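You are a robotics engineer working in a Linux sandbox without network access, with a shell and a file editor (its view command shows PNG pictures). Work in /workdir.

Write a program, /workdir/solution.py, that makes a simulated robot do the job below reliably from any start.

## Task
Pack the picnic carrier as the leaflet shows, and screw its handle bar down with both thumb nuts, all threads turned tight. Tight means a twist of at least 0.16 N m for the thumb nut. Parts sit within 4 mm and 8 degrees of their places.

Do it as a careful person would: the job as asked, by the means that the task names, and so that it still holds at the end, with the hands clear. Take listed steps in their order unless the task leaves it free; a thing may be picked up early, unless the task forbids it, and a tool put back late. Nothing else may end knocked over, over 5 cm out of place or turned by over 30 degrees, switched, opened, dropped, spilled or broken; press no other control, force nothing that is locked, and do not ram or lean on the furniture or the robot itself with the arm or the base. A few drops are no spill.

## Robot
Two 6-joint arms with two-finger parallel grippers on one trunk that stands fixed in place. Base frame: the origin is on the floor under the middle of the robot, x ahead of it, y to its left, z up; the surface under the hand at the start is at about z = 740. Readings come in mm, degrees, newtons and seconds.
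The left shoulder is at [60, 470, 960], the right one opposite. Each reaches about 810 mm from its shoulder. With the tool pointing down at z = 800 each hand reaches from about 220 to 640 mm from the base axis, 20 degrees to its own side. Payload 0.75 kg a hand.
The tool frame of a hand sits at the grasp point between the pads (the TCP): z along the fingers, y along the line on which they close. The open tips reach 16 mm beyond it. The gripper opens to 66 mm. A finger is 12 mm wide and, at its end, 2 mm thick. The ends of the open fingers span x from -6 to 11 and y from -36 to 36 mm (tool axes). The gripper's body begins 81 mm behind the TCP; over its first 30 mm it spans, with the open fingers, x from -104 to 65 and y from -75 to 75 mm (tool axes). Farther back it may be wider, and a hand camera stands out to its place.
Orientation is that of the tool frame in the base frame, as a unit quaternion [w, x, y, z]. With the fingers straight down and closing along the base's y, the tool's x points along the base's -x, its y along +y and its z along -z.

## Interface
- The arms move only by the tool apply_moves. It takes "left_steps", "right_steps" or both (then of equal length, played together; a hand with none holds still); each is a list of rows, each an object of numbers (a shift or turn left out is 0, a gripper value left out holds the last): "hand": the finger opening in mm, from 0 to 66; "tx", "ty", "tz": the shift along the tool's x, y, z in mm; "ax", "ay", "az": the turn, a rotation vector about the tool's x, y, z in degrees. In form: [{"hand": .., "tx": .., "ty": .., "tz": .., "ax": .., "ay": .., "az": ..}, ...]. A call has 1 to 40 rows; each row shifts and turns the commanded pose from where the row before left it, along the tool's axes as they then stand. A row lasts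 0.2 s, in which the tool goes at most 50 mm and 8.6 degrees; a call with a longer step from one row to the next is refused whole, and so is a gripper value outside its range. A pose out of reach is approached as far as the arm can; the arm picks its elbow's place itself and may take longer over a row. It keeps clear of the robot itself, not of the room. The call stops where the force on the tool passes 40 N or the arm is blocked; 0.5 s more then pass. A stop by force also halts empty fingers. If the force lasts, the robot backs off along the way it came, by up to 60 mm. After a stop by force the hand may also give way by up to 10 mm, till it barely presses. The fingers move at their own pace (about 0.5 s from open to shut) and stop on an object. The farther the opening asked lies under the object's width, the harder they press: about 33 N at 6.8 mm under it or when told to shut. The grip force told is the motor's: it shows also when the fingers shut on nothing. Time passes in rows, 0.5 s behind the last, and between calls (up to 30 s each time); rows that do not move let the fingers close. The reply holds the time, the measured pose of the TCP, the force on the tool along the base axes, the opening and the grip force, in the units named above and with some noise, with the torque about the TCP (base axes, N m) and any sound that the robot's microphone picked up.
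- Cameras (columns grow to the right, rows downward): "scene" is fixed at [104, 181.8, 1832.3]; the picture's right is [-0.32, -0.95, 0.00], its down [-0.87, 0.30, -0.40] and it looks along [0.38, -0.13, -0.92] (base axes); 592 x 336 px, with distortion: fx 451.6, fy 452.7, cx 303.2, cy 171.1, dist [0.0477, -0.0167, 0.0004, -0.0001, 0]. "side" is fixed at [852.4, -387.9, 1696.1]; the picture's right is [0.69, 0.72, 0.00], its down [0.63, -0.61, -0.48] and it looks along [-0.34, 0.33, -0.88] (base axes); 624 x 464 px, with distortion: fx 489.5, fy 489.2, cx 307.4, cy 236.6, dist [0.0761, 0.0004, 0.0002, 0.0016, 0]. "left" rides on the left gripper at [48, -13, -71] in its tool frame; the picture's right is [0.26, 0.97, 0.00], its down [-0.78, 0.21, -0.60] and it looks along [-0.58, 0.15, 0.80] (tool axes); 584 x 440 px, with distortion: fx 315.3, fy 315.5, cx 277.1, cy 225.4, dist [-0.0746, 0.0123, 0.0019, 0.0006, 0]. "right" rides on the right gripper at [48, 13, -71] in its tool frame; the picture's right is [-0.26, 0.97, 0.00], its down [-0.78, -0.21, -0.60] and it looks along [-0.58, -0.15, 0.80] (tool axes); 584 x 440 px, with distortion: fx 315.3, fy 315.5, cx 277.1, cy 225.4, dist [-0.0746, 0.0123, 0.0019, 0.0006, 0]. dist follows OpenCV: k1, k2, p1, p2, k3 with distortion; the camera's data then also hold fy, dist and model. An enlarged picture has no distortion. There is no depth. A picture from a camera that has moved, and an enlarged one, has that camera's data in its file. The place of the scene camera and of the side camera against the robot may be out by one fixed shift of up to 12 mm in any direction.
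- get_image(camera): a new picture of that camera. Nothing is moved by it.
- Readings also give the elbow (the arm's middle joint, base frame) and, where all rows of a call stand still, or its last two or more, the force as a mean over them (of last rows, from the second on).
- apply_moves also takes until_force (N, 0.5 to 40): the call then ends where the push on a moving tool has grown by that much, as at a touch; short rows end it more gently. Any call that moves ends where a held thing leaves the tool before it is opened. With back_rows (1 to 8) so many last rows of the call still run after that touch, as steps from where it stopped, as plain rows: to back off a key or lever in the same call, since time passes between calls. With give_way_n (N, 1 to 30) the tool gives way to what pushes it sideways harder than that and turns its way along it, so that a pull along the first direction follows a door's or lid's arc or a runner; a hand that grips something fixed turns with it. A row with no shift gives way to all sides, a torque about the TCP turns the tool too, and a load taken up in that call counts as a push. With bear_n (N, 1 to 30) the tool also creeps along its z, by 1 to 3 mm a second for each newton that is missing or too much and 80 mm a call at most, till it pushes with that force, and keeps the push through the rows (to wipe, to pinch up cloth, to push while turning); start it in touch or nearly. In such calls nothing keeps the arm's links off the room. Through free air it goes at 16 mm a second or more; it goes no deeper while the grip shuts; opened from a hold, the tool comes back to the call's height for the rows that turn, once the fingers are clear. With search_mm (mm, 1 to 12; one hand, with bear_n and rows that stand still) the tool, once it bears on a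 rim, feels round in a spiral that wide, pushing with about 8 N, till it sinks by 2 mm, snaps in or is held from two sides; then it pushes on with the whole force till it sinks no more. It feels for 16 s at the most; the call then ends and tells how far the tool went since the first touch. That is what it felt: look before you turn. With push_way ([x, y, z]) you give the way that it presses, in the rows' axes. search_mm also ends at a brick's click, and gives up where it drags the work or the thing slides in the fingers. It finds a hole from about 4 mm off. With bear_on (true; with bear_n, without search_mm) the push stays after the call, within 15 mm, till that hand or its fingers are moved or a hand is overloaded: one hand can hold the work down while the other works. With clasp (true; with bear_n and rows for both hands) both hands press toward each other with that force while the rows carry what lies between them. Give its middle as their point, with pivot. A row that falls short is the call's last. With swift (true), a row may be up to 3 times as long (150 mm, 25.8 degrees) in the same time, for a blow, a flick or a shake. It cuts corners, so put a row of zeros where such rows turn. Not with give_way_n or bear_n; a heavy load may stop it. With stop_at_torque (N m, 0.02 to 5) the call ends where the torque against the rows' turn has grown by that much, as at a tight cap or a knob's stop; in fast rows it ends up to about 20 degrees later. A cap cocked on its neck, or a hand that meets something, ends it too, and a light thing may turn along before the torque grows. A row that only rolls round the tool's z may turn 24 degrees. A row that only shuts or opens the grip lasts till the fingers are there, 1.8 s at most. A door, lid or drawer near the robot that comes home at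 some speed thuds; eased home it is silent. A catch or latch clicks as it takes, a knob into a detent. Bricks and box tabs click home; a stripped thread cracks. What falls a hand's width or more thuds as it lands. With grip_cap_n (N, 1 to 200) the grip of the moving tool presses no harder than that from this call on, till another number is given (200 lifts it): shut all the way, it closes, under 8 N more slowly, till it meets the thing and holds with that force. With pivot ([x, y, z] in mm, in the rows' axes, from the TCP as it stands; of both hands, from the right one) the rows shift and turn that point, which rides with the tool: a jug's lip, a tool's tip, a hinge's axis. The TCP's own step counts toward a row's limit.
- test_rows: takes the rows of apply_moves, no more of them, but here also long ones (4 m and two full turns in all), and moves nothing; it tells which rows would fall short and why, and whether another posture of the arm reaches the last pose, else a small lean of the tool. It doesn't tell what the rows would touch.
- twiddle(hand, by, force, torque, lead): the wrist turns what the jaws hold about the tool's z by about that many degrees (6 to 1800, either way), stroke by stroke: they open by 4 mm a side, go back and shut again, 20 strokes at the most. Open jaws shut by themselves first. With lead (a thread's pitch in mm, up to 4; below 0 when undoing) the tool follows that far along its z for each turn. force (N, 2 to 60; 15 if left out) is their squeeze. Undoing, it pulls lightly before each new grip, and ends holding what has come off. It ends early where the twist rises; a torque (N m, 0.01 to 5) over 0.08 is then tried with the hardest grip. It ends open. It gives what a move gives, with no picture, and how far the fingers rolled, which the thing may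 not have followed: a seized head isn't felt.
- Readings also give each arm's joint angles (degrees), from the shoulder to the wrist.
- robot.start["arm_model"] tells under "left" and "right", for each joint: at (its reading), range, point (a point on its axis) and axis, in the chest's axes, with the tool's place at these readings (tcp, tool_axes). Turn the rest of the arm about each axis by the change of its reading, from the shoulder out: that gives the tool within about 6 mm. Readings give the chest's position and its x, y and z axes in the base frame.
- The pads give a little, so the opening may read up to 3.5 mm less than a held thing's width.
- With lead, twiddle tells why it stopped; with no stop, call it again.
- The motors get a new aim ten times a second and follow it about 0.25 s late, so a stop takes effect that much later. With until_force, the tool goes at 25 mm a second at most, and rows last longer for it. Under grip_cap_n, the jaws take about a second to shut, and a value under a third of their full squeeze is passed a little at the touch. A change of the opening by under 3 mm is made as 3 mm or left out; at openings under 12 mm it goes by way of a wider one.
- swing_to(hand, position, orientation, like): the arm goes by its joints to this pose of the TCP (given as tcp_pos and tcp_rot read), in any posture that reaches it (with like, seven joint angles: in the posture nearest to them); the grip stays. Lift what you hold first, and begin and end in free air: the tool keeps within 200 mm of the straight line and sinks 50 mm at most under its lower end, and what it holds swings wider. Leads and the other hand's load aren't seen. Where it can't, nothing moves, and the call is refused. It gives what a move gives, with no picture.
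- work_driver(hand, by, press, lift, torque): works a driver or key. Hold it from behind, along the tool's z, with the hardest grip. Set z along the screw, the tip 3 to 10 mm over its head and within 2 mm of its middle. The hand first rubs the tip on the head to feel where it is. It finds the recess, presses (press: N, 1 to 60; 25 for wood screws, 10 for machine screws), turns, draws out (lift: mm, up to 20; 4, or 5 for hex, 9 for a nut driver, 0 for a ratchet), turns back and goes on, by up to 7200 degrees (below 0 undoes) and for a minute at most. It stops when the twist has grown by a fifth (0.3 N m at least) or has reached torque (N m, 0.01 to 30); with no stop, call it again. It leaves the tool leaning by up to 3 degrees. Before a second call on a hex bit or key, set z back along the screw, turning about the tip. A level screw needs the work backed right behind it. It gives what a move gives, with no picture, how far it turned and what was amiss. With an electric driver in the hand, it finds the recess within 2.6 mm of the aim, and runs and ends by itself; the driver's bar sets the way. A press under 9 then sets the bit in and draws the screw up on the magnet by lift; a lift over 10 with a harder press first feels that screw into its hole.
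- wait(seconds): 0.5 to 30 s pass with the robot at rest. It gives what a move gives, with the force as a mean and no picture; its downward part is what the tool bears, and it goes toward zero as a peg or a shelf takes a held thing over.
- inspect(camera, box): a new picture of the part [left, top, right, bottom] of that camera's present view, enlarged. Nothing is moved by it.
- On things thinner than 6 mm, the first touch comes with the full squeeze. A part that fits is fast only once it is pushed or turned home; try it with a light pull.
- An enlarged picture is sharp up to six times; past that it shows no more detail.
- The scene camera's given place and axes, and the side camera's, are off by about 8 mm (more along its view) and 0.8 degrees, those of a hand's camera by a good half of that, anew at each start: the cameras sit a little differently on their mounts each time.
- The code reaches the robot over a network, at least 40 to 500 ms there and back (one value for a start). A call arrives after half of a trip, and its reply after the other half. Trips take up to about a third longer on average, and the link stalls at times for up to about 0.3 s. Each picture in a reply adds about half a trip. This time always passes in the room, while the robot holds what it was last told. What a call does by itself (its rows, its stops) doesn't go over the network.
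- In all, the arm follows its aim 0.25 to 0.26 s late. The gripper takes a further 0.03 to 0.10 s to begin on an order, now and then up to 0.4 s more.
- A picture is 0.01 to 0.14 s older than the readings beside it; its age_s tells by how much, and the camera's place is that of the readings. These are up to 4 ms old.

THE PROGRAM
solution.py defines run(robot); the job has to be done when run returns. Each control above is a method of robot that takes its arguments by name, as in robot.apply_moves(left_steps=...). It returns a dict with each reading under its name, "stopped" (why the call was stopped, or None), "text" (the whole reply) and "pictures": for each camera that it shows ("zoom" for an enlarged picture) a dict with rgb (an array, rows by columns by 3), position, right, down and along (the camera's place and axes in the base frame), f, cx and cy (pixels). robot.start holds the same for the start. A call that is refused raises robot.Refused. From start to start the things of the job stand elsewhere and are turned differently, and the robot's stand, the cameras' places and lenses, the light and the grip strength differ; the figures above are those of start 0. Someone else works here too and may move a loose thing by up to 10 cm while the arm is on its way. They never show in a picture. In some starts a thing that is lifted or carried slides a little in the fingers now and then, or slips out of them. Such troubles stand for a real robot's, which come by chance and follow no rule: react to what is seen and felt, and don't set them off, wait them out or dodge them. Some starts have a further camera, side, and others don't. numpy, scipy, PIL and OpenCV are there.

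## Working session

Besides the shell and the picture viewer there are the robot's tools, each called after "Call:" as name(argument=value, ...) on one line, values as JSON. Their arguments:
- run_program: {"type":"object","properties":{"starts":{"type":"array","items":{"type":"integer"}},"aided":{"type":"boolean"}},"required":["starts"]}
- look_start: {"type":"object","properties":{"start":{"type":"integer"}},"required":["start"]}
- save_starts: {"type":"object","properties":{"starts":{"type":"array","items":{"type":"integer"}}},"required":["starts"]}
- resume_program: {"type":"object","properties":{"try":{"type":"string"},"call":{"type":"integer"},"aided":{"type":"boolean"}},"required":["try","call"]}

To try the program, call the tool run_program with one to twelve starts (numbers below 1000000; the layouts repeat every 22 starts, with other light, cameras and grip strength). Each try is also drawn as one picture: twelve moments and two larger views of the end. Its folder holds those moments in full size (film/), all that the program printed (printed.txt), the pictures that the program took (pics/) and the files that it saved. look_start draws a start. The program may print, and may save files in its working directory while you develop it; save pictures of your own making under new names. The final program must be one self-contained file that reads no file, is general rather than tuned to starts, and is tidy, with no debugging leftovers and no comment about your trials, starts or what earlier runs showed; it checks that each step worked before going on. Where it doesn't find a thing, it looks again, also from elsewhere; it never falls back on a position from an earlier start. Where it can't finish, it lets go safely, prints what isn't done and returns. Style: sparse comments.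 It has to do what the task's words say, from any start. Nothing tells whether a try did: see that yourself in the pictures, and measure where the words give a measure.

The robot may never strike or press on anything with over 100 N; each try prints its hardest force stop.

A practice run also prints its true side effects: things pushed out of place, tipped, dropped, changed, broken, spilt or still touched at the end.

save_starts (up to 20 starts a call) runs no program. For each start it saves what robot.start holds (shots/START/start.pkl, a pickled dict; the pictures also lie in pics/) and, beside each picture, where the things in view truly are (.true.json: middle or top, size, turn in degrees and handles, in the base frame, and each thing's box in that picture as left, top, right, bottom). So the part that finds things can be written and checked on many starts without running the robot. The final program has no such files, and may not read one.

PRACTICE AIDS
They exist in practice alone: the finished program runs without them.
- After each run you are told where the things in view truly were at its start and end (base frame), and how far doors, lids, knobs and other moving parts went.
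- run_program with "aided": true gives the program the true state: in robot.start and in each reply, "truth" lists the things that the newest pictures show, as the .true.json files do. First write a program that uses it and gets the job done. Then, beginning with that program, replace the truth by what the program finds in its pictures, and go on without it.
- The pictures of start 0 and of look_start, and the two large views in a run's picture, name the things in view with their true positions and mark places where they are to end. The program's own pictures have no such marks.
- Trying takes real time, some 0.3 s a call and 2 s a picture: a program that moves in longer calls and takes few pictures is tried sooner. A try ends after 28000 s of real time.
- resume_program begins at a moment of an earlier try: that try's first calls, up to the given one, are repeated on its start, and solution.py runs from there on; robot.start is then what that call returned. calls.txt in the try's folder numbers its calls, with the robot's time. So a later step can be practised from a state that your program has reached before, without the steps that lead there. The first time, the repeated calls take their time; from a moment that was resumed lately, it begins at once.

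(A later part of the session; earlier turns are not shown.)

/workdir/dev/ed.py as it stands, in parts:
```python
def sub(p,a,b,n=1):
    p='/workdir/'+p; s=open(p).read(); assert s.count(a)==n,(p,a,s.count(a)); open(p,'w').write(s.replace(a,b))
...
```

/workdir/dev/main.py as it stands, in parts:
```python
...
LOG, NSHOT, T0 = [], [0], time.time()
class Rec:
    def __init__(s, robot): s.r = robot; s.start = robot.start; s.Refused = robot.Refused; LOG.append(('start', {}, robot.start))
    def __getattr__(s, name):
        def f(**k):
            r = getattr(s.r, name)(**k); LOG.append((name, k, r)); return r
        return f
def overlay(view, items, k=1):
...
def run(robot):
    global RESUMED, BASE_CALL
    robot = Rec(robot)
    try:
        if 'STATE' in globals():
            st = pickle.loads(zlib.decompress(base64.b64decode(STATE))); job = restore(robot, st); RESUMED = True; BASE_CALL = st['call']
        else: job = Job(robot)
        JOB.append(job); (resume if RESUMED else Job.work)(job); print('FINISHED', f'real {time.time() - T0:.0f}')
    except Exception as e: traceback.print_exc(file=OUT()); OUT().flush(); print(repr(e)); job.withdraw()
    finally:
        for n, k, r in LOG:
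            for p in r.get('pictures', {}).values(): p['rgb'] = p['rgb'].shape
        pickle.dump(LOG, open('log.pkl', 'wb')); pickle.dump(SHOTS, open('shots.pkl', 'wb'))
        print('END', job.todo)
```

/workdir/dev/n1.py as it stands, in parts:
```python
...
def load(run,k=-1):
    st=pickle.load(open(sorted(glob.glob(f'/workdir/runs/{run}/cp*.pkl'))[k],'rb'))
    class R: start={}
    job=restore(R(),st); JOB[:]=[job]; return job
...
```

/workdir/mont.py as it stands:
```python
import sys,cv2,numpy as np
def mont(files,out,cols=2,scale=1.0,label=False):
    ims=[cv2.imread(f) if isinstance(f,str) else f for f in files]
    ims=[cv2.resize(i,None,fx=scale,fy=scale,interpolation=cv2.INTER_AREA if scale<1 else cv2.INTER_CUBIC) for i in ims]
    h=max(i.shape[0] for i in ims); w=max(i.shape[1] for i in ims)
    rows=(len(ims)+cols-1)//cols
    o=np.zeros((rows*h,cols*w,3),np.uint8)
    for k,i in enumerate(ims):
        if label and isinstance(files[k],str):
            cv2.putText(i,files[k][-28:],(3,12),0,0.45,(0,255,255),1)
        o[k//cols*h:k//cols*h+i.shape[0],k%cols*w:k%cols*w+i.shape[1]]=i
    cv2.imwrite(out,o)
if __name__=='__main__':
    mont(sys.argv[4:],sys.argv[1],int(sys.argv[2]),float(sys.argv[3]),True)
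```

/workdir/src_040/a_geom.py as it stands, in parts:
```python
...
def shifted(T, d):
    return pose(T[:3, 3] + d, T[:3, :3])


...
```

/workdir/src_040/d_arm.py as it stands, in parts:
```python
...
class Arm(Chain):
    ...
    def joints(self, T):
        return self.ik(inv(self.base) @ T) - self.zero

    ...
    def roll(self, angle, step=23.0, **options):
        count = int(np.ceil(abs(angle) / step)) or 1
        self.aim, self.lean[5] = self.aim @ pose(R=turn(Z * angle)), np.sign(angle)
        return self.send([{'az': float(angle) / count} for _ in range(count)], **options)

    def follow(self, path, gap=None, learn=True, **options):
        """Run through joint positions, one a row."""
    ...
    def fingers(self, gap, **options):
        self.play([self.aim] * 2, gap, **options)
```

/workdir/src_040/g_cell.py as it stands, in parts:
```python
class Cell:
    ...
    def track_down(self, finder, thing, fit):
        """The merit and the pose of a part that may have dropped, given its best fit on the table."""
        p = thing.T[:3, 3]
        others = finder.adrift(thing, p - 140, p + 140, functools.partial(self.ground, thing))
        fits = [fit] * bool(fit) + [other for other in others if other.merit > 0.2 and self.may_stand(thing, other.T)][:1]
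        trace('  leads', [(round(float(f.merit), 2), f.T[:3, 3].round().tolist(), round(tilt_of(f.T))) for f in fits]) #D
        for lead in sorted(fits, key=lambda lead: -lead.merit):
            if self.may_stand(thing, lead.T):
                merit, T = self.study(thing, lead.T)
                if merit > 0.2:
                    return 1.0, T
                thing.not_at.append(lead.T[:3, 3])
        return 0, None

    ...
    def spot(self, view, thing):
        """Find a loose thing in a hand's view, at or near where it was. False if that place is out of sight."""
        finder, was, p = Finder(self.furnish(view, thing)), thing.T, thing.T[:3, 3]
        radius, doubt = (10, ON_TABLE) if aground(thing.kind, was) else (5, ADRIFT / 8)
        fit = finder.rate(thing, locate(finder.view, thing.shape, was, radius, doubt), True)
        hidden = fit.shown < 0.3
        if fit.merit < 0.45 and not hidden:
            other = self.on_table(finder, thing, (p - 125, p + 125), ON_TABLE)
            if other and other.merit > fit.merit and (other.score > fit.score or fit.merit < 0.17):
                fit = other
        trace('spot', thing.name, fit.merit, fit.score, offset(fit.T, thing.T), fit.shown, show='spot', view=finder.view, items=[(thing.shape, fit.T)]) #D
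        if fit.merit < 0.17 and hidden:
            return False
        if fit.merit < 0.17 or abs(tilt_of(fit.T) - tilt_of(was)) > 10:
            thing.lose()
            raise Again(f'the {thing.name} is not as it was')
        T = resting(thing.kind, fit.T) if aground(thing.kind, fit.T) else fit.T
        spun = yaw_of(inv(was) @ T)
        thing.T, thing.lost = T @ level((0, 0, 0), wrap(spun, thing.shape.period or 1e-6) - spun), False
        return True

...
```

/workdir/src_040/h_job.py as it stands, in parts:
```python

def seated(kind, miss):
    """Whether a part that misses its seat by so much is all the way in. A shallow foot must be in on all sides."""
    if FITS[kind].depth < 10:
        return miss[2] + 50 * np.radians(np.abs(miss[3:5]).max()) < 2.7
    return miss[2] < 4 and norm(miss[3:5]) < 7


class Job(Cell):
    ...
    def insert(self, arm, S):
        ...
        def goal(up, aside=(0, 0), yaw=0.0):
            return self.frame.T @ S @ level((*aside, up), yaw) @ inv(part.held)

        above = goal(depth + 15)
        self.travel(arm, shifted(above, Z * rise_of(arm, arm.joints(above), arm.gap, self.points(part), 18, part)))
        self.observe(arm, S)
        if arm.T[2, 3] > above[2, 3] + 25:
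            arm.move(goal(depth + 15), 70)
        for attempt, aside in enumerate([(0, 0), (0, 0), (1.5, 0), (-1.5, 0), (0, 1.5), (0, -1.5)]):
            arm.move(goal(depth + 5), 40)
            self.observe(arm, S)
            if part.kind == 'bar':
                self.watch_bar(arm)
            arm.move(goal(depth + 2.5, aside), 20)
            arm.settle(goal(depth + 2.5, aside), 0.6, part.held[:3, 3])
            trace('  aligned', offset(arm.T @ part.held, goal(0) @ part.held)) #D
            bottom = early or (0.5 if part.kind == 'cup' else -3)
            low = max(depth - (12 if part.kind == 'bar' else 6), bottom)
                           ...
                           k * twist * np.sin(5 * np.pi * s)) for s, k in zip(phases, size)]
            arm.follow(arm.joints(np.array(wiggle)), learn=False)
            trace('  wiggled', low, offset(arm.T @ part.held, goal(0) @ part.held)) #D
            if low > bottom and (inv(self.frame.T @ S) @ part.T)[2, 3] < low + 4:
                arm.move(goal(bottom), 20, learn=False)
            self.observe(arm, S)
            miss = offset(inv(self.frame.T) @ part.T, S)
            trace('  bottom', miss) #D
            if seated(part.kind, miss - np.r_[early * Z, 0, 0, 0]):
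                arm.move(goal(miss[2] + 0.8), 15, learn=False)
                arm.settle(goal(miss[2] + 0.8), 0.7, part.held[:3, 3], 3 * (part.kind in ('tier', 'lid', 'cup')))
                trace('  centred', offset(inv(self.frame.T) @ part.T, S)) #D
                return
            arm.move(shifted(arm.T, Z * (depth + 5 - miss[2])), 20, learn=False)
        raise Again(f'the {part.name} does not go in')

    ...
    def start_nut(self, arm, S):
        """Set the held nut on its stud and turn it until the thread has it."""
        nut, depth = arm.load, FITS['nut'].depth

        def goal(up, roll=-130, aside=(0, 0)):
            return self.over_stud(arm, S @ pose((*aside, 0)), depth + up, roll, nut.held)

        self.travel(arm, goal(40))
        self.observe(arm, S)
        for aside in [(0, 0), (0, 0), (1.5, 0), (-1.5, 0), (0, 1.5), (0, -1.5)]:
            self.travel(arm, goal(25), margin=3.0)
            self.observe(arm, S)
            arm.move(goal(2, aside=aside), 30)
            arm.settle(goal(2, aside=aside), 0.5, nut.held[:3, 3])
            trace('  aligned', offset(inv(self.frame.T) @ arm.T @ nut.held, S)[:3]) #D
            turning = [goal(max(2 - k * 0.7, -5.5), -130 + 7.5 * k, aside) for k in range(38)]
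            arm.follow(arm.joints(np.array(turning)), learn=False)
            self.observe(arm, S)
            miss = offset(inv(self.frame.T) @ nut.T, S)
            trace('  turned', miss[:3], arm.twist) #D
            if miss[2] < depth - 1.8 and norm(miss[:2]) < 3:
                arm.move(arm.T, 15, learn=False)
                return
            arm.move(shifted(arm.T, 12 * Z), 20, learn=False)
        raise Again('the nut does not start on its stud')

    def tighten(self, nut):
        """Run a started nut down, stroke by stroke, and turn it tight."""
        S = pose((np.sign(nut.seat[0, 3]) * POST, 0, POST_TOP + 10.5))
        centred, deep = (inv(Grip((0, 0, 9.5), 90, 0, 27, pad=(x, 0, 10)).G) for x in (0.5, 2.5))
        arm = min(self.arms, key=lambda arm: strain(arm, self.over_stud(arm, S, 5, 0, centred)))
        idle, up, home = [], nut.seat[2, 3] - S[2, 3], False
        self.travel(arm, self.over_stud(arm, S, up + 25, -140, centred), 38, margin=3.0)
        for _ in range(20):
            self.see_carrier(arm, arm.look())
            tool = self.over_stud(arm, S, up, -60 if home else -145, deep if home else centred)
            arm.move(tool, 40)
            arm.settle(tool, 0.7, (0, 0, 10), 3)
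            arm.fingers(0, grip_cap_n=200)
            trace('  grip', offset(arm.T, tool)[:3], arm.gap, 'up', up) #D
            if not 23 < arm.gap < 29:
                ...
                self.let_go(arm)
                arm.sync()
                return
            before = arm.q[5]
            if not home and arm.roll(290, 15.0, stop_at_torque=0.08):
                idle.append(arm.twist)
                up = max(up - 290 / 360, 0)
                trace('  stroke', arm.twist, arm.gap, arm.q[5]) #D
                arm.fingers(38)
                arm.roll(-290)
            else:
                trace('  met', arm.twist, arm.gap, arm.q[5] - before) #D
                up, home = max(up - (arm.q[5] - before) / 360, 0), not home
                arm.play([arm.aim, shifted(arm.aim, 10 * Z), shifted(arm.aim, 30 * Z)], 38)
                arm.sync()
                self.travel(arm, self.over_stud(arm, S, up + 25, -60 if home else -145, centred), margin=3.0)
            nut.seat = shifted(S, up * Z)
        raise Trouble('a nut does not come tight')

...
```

```bash
cd /workdir && ls runs/040_start27/o09[0-6]* && python3 mont.py /tmp/m.png 3 0.8 runs/040_start27/o0882* runs/040_start27/o0912* runs/040_start27/o0922* runs/040_start27/o0932* runs/040_start27/o0941* runs/040_start27/o0960*; cat dev/off.py; python3 - <<'E'
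import pickle
L=pickle.load(open('/workdir/runs/040_start27/log.pkl','rb'))
for n in range(875,990):
    t=L[n][2].get('truth')
    if t:
        print(n,[(x['name'][:6],x['centre'],x['yaw']) for x in t if x['name'] in('carrier frame','frame','handle bar') or 'frame' in x['name']])
E
```

```text
runs/040_start27/o0902_4carrier.jpg
runs/040_start27/o0912_5carrier.jpg
runs/040_start27/o0922_6carrier.jpg
runs/040_start27/o0932_7carrier.jpg
runs/040_start27/o0941_8carrier.jpg
runs/040_start27/o0942_9carrier.jpg
runs/040_start27/o0958_0search.jpg
runs/040_start27/o0960_1carrier.jpg
runs/040_start27/o0969_2carrier.jpg
import sys,glob,pickle,os,json
os.environ['OMP_NUM_THREADS']='1'
sys.path[:0]=['/workdir']
exec(compile(''.join(open(f).read() for f in sorted(glob.glob('/workdir/src/[a-y]_*.py')))+open('/workdir/dev/main.py').read(),'/workdir/solution.py','exec'))
from mont import mont
NAME={'carrier frame':'frame','cross divider':'divider','tier lid':'lid','sake flask':'flask','sake cup':'cup','spice shaker':'shaker','handle bar':'bar','thumb nut':'nut'}
def truth_pose(t): return level([*t['centre'][:2],TABLE],t['yaw'])
def shape_of(k):
    if isinstance(k,list): return Group([(shape_of(s),T) for s,T in k])
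    if isinstance(k,float): return finger_shape(round(k,1))
    return SHAPES[k] if k in SHAPES else Shape(HAND) if k=='hand' else Shape([FOREARM])
def shots_of(run):
    out=pickle.load(open(glob.glob(f'/workdir/runs/{run}*/shots.pkl')[0],'rb'))
    for s in out:
        v=View.__new__(View); v.__dict__.update(s['view']); v.bodies=[(shape_of(k),T,m) for k,T,m in s['bodies']]
        s['get']=lambda v=v:(lambda w:(setattr(w,'rgb',cv2.imdecode(w.jpg,1).astype(np.float32)),w)[1])(copy.copy(v))
    return out
def plots(cells,cols,xl,yl,size=(300,230),out='/tmp/m.png'):
    ims=[]
    for title,series in cells:
        im=np.full((size[1],size[0],3),255,np.uint8)
        f=lambda x,y:(int((x-xl[0])/(xl[1]-xl[0])*size[0]),int((yl[1]-y)/(yl[1]-yl[0])*size[1]))
        for g in np.arange(-4,4.1,.5): cv2.line(im,f(xl[0],g),f(xl[1],g),(0,0,0) if g==0 else (215,215,215)); cv2.line(im,f(g,yl[0]),f(g,yl[1]),(0,0,0) if g==0 else (215,215,215))
        for xs,ys,col in series:
            for x,y in zip(xs,ys): cv2.circle(im,f(x,y),1,col,-1)
        cv2.putText(im,title,(3,14),0,.45,(0,0,0)); cv2.rectangle(im,(0,0),(size[0]-1,size[1]-1),(0,0,0)); ims.append(im)
    cv2.imwrite(out,np.vstack([np.hstack(ims[i:i+cols]) for i in range(0,len(ims),cols)]))
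875 [('carrie', [358.0, 1.0, 836.0], -75.0), ('handle', [358.0, 0.0, 938.0], 105.0)]
876 [('carrie', [358.0, 1.0, 836.0], -75.0), ('handle', [358.0, 0.0, 938.0], 105.0)]
877 [('carrie', [358.0, 1.0, 836.0], -75.0), ('handle', [358.0, 0.0, 938.0], 105.0)]
878 [('carrie', [358.0, 1.0, 836.0], -75.0), ('handle', [358.0, 0.0, 938.0], 105.0)]
879 [('carrie', [358.0, 1.0, 836.0], -75.0), ('handle', [358.0, 0.0, 938.0], 105.0)]
880 [('carrie', [358.0, 1.0, 836.0], -75.0), ('handle', [358.0, 0.0, 938.0], 105.0)]
881 [('carrie', [358.0, 1.0, 836.0], -75.0), ('handle', [358.0, 0.0, 938.0], 105.0)]
882 [('carrie', [358.0, 1.0, 836.0], -75.0), ('handle', [358.0, 0.0, 938.0], 105.0)]
883 [('carrie', [358.0, 1.0, 836.0], -75.0), ('handle', [358.0, 0.0, 938.0], 105.0)]
884 [('carrie', [358.0, 1.0, 836.0], -75.0), ('handle', [358.0, 0.0, 938.0], 105.0)]
885 [('carrie', [358.0, 1.0, 836.0], -75.0), ('handle', [358.0, 0.0, 938.0], 105.0)]
886 [('carrie', [358.0, 1.0, 836.0], -75.0), ('handle', [358.0, 0.0, 938.0], 105.0)]
887 [('carrie', [358.0, 2.0, 836.0], -74.0), ('handle', [357.0, 0.0, 938.0], 106.0)]
888 [('carrie', [358.0, 2.0, 836.0], -74.0), ('handle', [357.0, 0.0, 938.0], 106.0)]
889 [('carrie', [358.0, 2.0, 836.0], -74.0), ('handle', [357.0, 0.0, 938.0], 106.0)]
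890 [('carrie', [358.0, 2.0, 836.0], -74.0), ('handle', [357.0, 0.0, 938.0], 106.0)]
891 [('carrie', [358.0, 2.0, 836.0], -74.0), ('handle', [357.0, 0.0, 938.0], 106.0)]
892 [('carrie', [358.0, 2.0, 836.0], -74.0), ('handle', [357.0, 0.0, 938.0], 106.0)]
893 [('carrie', [358.0, 2.0, 836.0], -74.0), ('handle', [357.0, 0.0, 938.0], 106.0)]
894 [('carrie', [358.0, 2.0, 836.0], -74.0), ('handle', [357.0, 0.0, 938.0], 106.0)]
895 [('carrie', [358.0, 2.0, 836.0], -74.0), ('handle', [357.0, 0.0, 938.0], 106.0)]
896 [('carrie', [358.0, 2.0, 836.0], -74.0), ('handle', [357.0, 0.0, 938.0], 106.0)]
897 [('carrie', [358.0, 2.0, 836.0], -74.0), ('handle', [357.0, 0.0, 938.0], 106.0)]
898 [('carrie', [358.0, 2.0, 836.0], -74.0), ('handle', [357.0, 0.0, 938.0], 106.0)]
899 [('carrie', [360.0, 4.0, 836.0], -73.0), ('handle', [359.0, 2.0, 938.0], 107.0)]
900 [('carrie', [360.0, 4.0, 836.0], -73.0), ('handle', [359.0, 2.0, 938.0], 107.0)]
901 [('carrie', [360.0, 4.0, 836.0], -73.0), ('handle', [359.0, 2.0, 938.0], 107.0)]
902 [('carrie', [360.0, 4.0, 836.0], -73.0), ('handle', [359.0, 2.0, 938.0], 107.0)]
903 [('carrie', [360.0, 4.0, 836.0], -73.0), ('handle', [359.0, 2.0, 938.0], 107.0)]
904 [('carrie', [360.0, 4.0, 836.0], -73.0), ('handle', [359.0, 2.0, 938.0], 107.0)]
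905 [('carrie', [360.0, 4.0, 836.0], -73.0), ('handle', [359.0, 2.0, 938.0], 107.0)]
906 [('carrie', [360.0, 4.0, 836.0], -73.0), ('handle', [359.0, 2.0, 938.0], 107.0)]
907 [('carrie', [360.0, 4.0, 836.0], -73.0), ('handle', [359.0, 2.0, 938.0], 107.0)]
908 [('carrie', [360.0, 4.0, 836.0], -73.0), ('handle', [359.0, 2.0, 938.0], 107.0)]
909 [('carrie', [360.0, 4.0, 836.0], -73.0), ('handle', [359.0, 2.0, 938.0], 107.0)]
910 [('carrie', [360.0, 4.0, 836.0], -73.0), ('handle', [359.0, 2.0, 938.0], 107.0)]
911 [('carrie', [360.0, 4.0, 836.0], -73.0), ('handle', [359.0, 2.0, 938.0], 107.0)]
912 [('carrie', [360.0, 4.0, 836.0], -73.0), ('handle', [359.0, 2.0, 938.0], 107.0)]
913 [('carrie', [360.0, 4.0, 836.0], -73.0), ('handle', [359.0, 2.0, 938.0], 107.0)]
914 [('carrie', [360.0, 4.0, 836.0], -73.0), ('handle', [359.0, 2.0, 938.0], 107.0)]
915 [('carrie', [360.0, 4.0, 836.0], -73.0), ('handle', [359.0, 2.0, 938.0], 107.0)]
916 [('carrie', [360.0, 4.0, 836.0], -73.0), ('handle', [359.0, 2.0, 938.0], 107.0)]
917 [('carrie', [360.0, 4.0, 836.0], -73.0), ('handle', [359.0, 2.0, 938.0], 107.0)]
918 [('carrie', [360.0, 4.0, 836.0], -73.0), ('handle', [359.0, 2.0, 938.0], 107.0)]
919 [('carrie', [360.0, 4.0, 836.0], -73.0), ('handle', [359.0, 2.0, 938.0], 107.0)]
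920 [('carrie', [360.0, 4.0, 836.0], -73.0), ('handle', [359.0, 2.0, 938.0], 107.0)]
921 [('carrie', [360.0, 4.0, 836.0], -73.0), ('handle', [361.0, 5.0, 938.0], 107.0)]
922 [('carrie', [360.0, 4.0, 836.0], -73.0), ('handle', [361.0, 5.0, 938.0], 107.0)]
923 [('carrie', [360.0, 4.0, 836.0], -73.0), ('handle', [361.0, 5.0, 938.0], 107.0)]
924 [('carrie', [360.0, 4.0, 836.0], -73.0), ('handle', [361.0, 5.0, 938.0], 107.0)]
925 [('carrie', [360.0, 4.0, 836.0], -73.0), ('handle', [361.0, 5.0, 938.0], 107.0)]
926 [('carrie', [360.0, 4.0, 836.0], -73.0), ('handle', [361.0, 5.0, 938.0], 107.0)]
927 [('carrie', [360.0, 4.0, 836.0], -73.0), ('handle', [361.0, 5.0, 938.0], 107.0)]
928 [('carrie', [360.0, 4.0, 836.0], -73.0), ('handle', [361.0, 5.0, 938.0], 107.0)]
929 [('carrie', [360.0, 4.0, 836.0], -73.0), ('handle', [361.0, 5.0, 938.0], 107.0)]
930 [('carrie', [360.0, 4.0, 836.0], -73.0), ('handle', [361.0, 5.0, 938.0], 107.0)]
931 [('carrie', [360.0, 4.0, 836.0], -73.0), ('handle', [361.0, 5.0, 938.0], 107.0)]
932 [('carrie', [360.0, 4.0, 836.0], -73.0), ('handle', [361.0, 5.0, 938.0], 107.0)]
933 [('carrie', [360.0, 4.0, 836.0], -73.0), ('handle', [361.0, 5.0, 938.0], 107.0)]
934 [('carrie', [360.0, 4.0, 836.0], -73.0), ('handle', [361.0, 5.0, 938.0], 107.0)]
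935 [('carrie', [360.0, 4.0, 836.0], -73.0), ('handle', [361.0, 5.0, 938.0], 107.0)]
936 [('carrie', [360.0, 4.0, 836.0], -73.0), ('handle', [360.0, 5.0, 938.0], 107.0)]
937 [('carrie', [360.0, 4.0, 836.0], -73.0), ('handle', [360.0, 5.0, 938.0], 107.0)]
938 [('carrie', [360.0, 4.0, 836.0], -73.0), ('handle', [360.0, 5.0, 938.0], 107.0)]
939 [('carrie', [360.0, 4.0, 836.0], -73.0), ('handle', [360.0, 5.0, 938.0], 107.0)]
940 [('carrie', [358.0, 9.0, 840.0], -78.0), ('handle', [367.0, 12.0, 942.0], 102.0)]
941 [('carrie', [358.0, 9.0, 840.0], -78.0), ('handle', [367.0, 12.0, 942.0], 102.0)]
942 [('carrie', [358.0, 9.0, 840.0], -78.0), ('handle', [367.0, 12.0, 942.0], 102.0)]
943 [('carrie', [353.0, 9.0, 836.0], -79.0), ('handle', [352.0, 9.0, 938.0], 101.0)]
944 [('carrie', [353.0, 9.0, 836.0], -79.0), ('handle', [352.0, 9.0, 938.0], 101.0)]
945 [('carrie', [353.0, 9.0, 836.0], -79.0), ('handle', [352.0, 9.0, 938.0], 101.0)]
946 [('carrie', [353.0, 9.0, 836.0], -79.0), ('handle', [352.0, 9.0, 938.0], 101.0)]
947 [('carrie', [353.0, 9.0, 836.0], -79.0), ('handle', [352.0, 9.0, 938.0], 101.0)]
948 [('carrie', [353.0, 9.0, 836.0], -79.0), ('handle', [352.0, 9.0, 938.0], 101.0)]
949 [('carrie', [353.0, 9.0, 836.0], -79.0), ('handle', [352.0, 9.0, 938.0], 101.0)]
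950 [('carrie', [353.0, 9.0, 836.0], -79.0), ('handle', [352.0, 9.0, 938.0], 101.0)]
951 [('carrie', [353.0, 9.0, 836.0], -79.0), ('handle', [352.0, 9.0, 938.0], 101.0)]
952 [('carrie', [353.0, 9.0, 836.0], -79.0), ('handle', [352.0, 9.0, 938.0], 101.0)]
953 [('carrie', [353.0, 9.0, 836.0], -79.0), ('handle', [352.0, 9.0, 938.0], 101.0)]
954 [('carrie', [353.0, 9.0, 836.0], -79.0), ('handle', [352.0, 9.0, 938.0], 101.0)]
955 [('carrie', [353.0, 9.0, 836.0], -79.0), ('handle', [352.0, 9.0, 938.0], 101.0)]
956 [('carrie', [353.0, 9.0, 836.0], -79.0), ('handle', [352.0, 9.0, 938.0], 101.0)]
957 [('carrie', [353.0, 9.0, 836.0], -79.0), ('handle', [352.0, 9.0, 938.0], 101.0)]
958 [('carrie', [353.0, 9.0, 836.0], -79.0), ('handle', [352.0, 9.0, 938.0], 101.0)]
959 [('carrie', [353.0, 9.0, 836.0], -79.0), ('handle', [352.0, 9.0, 938.0], 101.0)]
960 [('carrie', [353.0, 9.0, 836.0], -79.0), ('handle', [352.0, 9.0, 938.0], 101.0)]
961 [('carrie', [353.0, 9.0, 836.0], -79.0), ('handle', [352.0, 9.0, 938.0], 101.0)]
962 [('carrie', [353.0, 9.0, 836.0], -79.0), ('handle', [352.0, 9.0, 938.0], 101.0)]
963 [('carrie', [353.0, 9.0, 836.0], -79.0), ('handle', [352.0, 9.0, 938.0], 101.0)]
964 [('carrie', [353.0, 9.0, 836.0], -79.0), ('handle', [352.0, 9.0, 938.0], 101.0)]
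965 [('carrie', [353.0, 9.0, 836.0], -79.0), ('handle', [352.0, 9.0, 938.0], 101.0)]
966 [('carrie', [353.0, 9.0, 836.0], -79.0), ('handle', [352.0, 9.0, 938.0], 101.0)]
967 [('carrie', [353.0, 9.0, 836.0], -79.0), ('handle', [352.0, 9.0, 938.0], 101.0)]
968 [('carrie', [353.0, 9.0, 836.0], -79.0), ('handle', [352.0, 9.0, 938.0], 101.0)]
969 [('carrie', [353.0, 9.0, 836.0], -79.0), ('handle', [352.0, 9.0, 938.0], 101.0)]
970 [('carrie', [353.0, 9.0, 836.0], -79.0), ('handle', [352.0, 9.0, 938.0], 101.0)]
971 [('carrie', [353.0, 9.0, 836.0], -79.0), ('handle', [352.0, 9.0, 938.0], 101.0)]
972 [('carrie', [353.0, 9.0, 836.0], -79.0), ('handle', [353.0, 9.0, 938.0], 101.0)]
973 [('carrie', [353.0, 9.0, 836.0], -79.0), ('handle', [353.0, 9.0, 938.0], 101.0)]
974 [('carrie', [353.0, 9.0, 836.0], -79.0), ('handle', [353.0, 9.0, 938.0], 101.0)]
975 [('carrie', [353.0, 9.0, 836.0], -79.0), ('handle', [353.0, 9.0, 938.0], 101.0)]
976 [('carrie', [353.0, 9.0, 836.0], -79.0), ('handle', [353.0, 9.0, 938.0], 101.0)]
977 [('carrie', [353.0, 9.0, 836.0], -79.0), ('handle', [353.0, 9.0, 938.0], 101.0)]
978 [('carrie', [353.0, 9.0, 836.0], -79.0), ('handle', [353.0, 9.0, 938.0], 101.0)]
979 [('carrie', [353.0, 9.0, 836.0], -79.0), ('handle', [353.0, 9.0, 938.0], 101.0)]
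980 [('carrie', [353.0, 9.0, 836.0], -79.0), ('handle', [353.0, 9.0, 938.0], 101.0)]
981 [('carrie', [353.0, 9.0, 836.0], -79.0), ('handle', [353.0, 9.0, 938.0], 101.0)]
982 [('carrie', [353.0, 9.0, 836.0], -79.0), ('handle', [353.0, 9.0, 938.0], 101.0)]
983 [('carrie', [353.0, 9.0, 836.0], -79.0), ('handle', [353.0, 9.0, 938.0], 101.0)]
984 [('carrie', [353.0, 9.0, 836.0], -79.0), ('handle', [353.0, 9.0, 938.0], 101.0)]
985 [('carrie', [353.0, 9.0, 836.0], -79.0), ('handle', [353.0, 9.0, 938.0], 101.0)]
986 [('carrie', [353.0, 9.0, 836.0], -79.0), ('handle', [353.0, 9.0, 938.0], 101.0)]
987 [('carrie', [353.0, 9.0, 836.0], -79.0), ('handle', [353.0, 9.0, 938.0], 101.0)]
988 [('carrie', [353.0, 9.0, 836.0], -79.0), ('handle', [353.0, 9.0, 938.0], 101.0)]
989 [('carrie', [353.0, 9.0, 836.0], -79.0), ('handle', [353.0, 9.0, 938.0], 101.0)]
```

View /tmp/m.png

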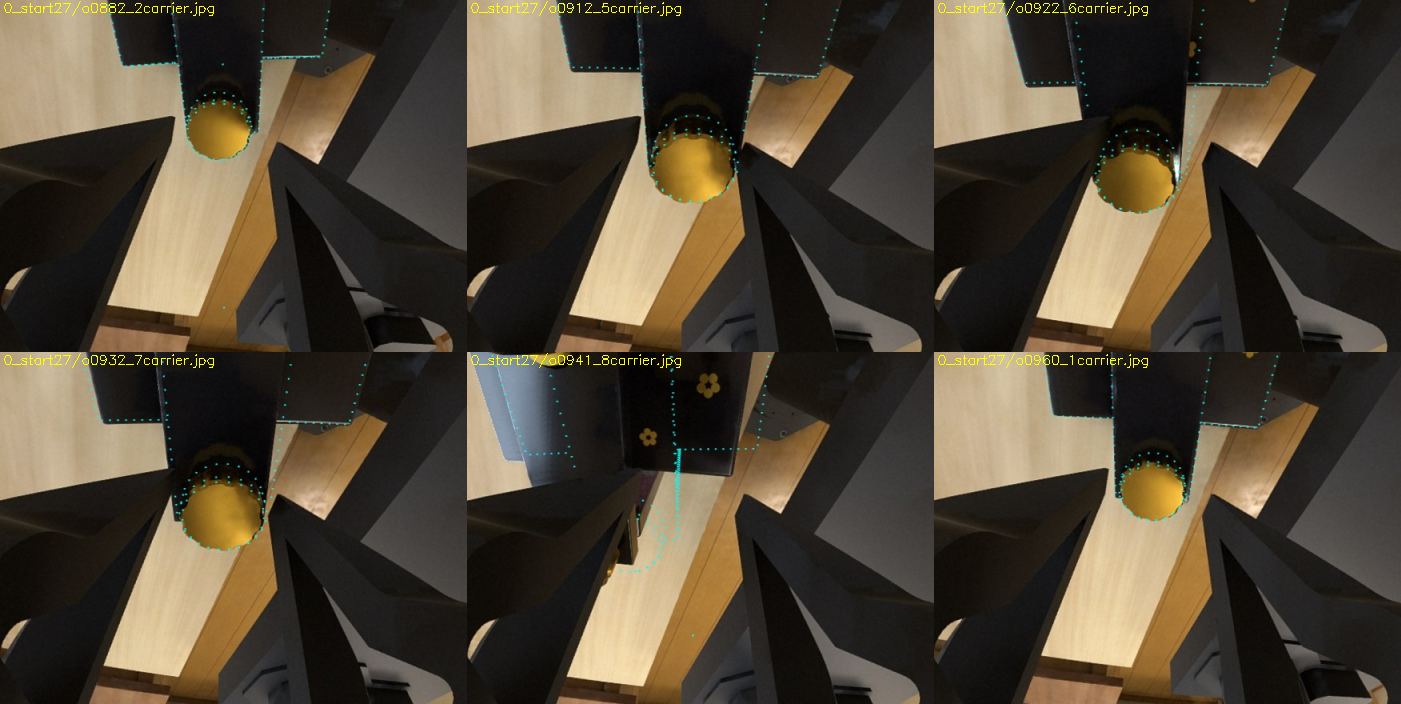

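```bash
cd /workdir && python3 - <<'E'
import pickle,numpy as np
L=pickle.load(open('/workdir/runs/040_start27/log.pkl','rb'))
for n in list(range(917,944)):
    a,k,r=L[n]
    st=k.get('left_steps',[])
    print(n,a,len(st),{q:round(sum(s.get(q,0) for s in st),1) for q in('tx','ty','tz','az')} if st else '',st[0].get('hand') if st else '',r.get('left_tcp_pos'),r.get('left_finger_gap'),r.get('left_ft_force'),(r.get('left_joint angles') or [0])[-1])
E
```

```text
917 apply_moves 2 {'tx': 0.0, 'ty': 0.0, 'tz': 0.0, 'az': 0.0} 0.0 [326.0, 121.6, 943.5] 25.8 [-0.6, 4.0, -0.2] 145.1
918 apply_moves 1 {'tx': -3.4, 'ty': 0.6, 'tz': 6.9, 'az': -0.3} None [326.1, 121.6, 943.5] 25.8 [3.0, -2.0, 10.9] 145.1
919 apply_moves 20 {'tx': 0, 'ty': 0, 'tz': 0, 'az': 290.0} None [325.3, 121.2, 942.2] 25.8 [-1.6, 3.2, 5.9] -143.9
920 apply_moves 2 {'tx': 0.0, 'ty': 0.0, 'tz': 0.0, 'az': 0.0} 38.0 [325.0, 121.5, 942.6] 37.7 [-3.5, 3.0, -0.8] -143.9
921 apply_moves 13 {'tx': 0, 'ty': 0, 'tz': 0, 'az': -290.0} None [320.5, 115.9, 939.0] 38.0 [4.0, -7.3, 4.2] 144.4
922 get_image 0   None None None 0
923 apply_moves 2 {'tx': 1.5, 'ty': -4.4, 'tz': -18.1, 'az': -0.3} None [323.5, 120.4, 942.2] 37.7 [0.0, -0.2, -4.8] 145.2
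924 apply_moves 1 {'tx': -0.6, 'ty': -0.4, 'tz': -0.5, 'az': 0.7} None [324.6, 120.0, 944.3] 37.7 [2.8, -4.6, -1.7] 145.1
925 apply_moves 1 {'tx': -1.2, 'ty': 0.2, 'tz': 11.2, 'az': -0.0} None [324.4, 121.3, 942.4] 37.7 [-5.8, 6.1, -1.4] 145.0
926 apply_moves 1 {'tx': 0.0, 'ty': 0.1, 'tz': -11.2, 'az': 0.0} None [325.5, 120.4, 944.9] 37.7 [4.0, -6.1, -1.6] 144.8
927 apply_moves 2 {'tx': 0.0, 'ty': 0.0, 'tz': 0.0, 'az': 0.0} 0.0 [326.2, 121.1, 945.8] 25.8 [-0.1, 0.6, -2.1] 144.8
928 apply_moves 1 {'tx': -3.9, 'ty': 1.1, 'tz': 15.7, 'az': -0.1} None [326.4, 121.1, 945.7] 25.8 [2.6, -4.5, 10.9] 144.8
929 apply_moves 20 {'tx': 0, 'ty': 0, 'tz': 0, 'az': 290.0} None [326.2, 121.0, 944.7] 25.8 [1.4, -4.1, 6.8] -144.9
930 apply_moves 2 {'tx': 0.0, 'ty': 0.0, 'tz': 0.0, 'az': 0.0} 38.0 [325.4, 121.6, 944.7] 38.0 [-3.6, 3.7, -1.1] -145.1
931 apply_moves 13 {'tx': 0, 'ty': 0, 'tz': 0, 'az': -290.0} None [325.1, 123.7, 939.4] 38.0 [0.8, -1.3, 0.9] 143.7
932 get_image 0   None None None 0
933 apply_moves 2 {'tx': 5.7, 'ty': 2.3, 'tz': -15.2, 'az': -0.1} None [324.4, 122.1, 943.5] 38.0 [1.0, 0.9, -4.1] 144.8
934 apply_moves 1 {'tx': 0.8, 'ty': -0.5, 'tz': -0.1, 'az': -0.0} None [325.4, 120.9, 944.7] 38.0 [2.6, -2.9, -3.2] 144.8
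935 apply_moves 1 {'tx': -0.1, 'ty': 0.0, 'tz': 10.8, 'az': -0.1} None [325.8, 120.2, 945.1] 38.0 [-2.1, 4.2, 0.8] 145.1
936 apply_moves 2 {'tx': 0.0, 'ty': 0.0, 'tz': 0.0, 'az': 0.0} 0.0 [326.3, 120.3, 945.1] 25.2 [-1.1, 2.3, 2.6] 145.1
937 apply_moves 1 {'tx': -2.9, 'ty': 1.3, 'tz': 5.4, 'az': -0.2} None [326.0, 120.5, 944.9] 25.2 [1.7, 0.0, 9.9] 145.3
938 apply_moves 20 {'tx': 0, 'ty': 0, 'tz': 0, 'az': 290.0} None [326.6, 120.8, 943.9] 25.2 [4.6, -3.5, 11.2] -144.0
939 apply_moves 2 {'tx': 0.0, 'ty': 0.0, 'tz': 0.0, 'az': 0.0} 38.0 [326.1, 121.4, 944.1] 38.3 [-2.8, 3.8, -1.7] -144.1
940 apply_moves 13 {'tx': 0, 'ty': 0, 'tz': 0, 'az': -290.0} None [307.5, 105.2, 940.6] 37.7 [-2.3, -9.3, 3.6] 144.5
941 get_image 0   None None None 0
942 get_image 0   None None None 0
943 apply_moves 2 {'tx': 0.0, 'ty': 0.0, 'tz': 0.0, 'az': 0.0} 47.7 [303.9, 105.8, 940.4] 47.3 [-3.2, 3.5, -1.3] 144.9
```

```bash
cd /workdir && python3 - <<'E'
exec(open('dev/ed.py').read())
H='src/h_job.py'; G='src/g_cell.py'
sub(H,"""                arm.fingers(38)
                arm.roll(-290)""","""                # Fingertips that rest on the bar would walk off the nut as the wrist turns back.
                arm.follow([arm.q] * 3 + [arm.joints(shifted(arm.T, 6 * Z))], 44, False)
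                arm.roll(-290)""")
sub(H,"-140, centred), 38, margin=3.0)","-140, centred), 44, margin=3.0)")
sub(H,"shifted(arm.aim, 30 * Z)], 38)","shifted(arm.aim, 30 * Z)], 44)")
sub(H,"""        for attempt, aside in enumerate([(0, 0), (0, 0), (1.5, 0), (-1.5, 0), (0, 1.5), (0, -1.5)]):
""","""        for attempt, aside in enumerate(AIMS):
""")
sub(H,"""        for aside in [(0, 0), (0, 0), (1.5, 0), (-1.5, 0), (0, 1.5), (0, -1.5)]:
""","""        for aside in AIMS:
""")
sub(H,"""            if seated(part.kind, miss - np.r_[early * Z, 0, 0, 0]):
""","""            # The depth of a shallow foot is hard to see while it is held; at the last try, a look after letting go decides.
            if seated(part.kind, miss - np.r_[early * Z, 0, 0, 0]) or attempt == len(AIMS) - 1 and depth < 10 and miss[2] < 6:
""")
sub(H,"""

def seated(kind, miss):""","""

AIMS = [(0, 0), (0, 0), (1.5, 0), (-1.5, 0), (0, 1.5), (0, -1.5), (0, 0)]


def seated(kind, miss):""")
sub(G,"if merit > 0.2:\n                    return 1.0, T","if merit > 0.17:\n                    return 1.0, T")
sub(G,"""        hidden = fit.shown < 0.3
""","""        hidden, least = fit.shown < 0.3, 0.13 if thing.shaken else 0.17
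""")
sub(G,"fit.merit < 0.17)","fit.merit < least)")
sub(G,"if fit.merit < 0.17 and hidden:","if fit.merit < least and hidden:")
sub(G,"if fit.merit < 0.17 or abs","if fit.merit < least or abs")
M='dev/main.py'
sub(M,"r = getattr(s.r, name)(**k); LOG.append((name, k, r)); return r","""r = getattr(s.r, name)(**k)
            LOG.append((name, k, {**r, 'pictures': {c: {**p, 'rgb': p['rgb'].shape} for c, p in r.get('pictures', {}).items()}})); return r""")
sub(M,"LOG.append(('start', {}, robot.start))","LOG.append(('start', {}, {k: v for k, v in robot.start.items() if k != 'pictures'}))")
sub(M,"""        for n, k, r in LOG:
            for p in r.get('pictures', {}).values(): p['rgb'] = p['rgb'].shape
""","""        import resource; print('RSS', resource.getrusage(0).ru_maxrss // 1024, 'calls', len(LOG), 'time', next(r['time'] for _, _, r in LOG[::-1] if 'time' in r))
""")
E
./build.sh dev && grep -n "def follow" -A3 src/d_arm.py && rm -rf runs/00* runs/01*
```

```text
181:    def follow(self, path, gap=None, learn=True, **options):
182-        """Run through joint positions, one a row."""
183-        aims, last = [], self.q
184-        path = np.clip(path, self.LOW - 3, self.HIGH + 3)
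```

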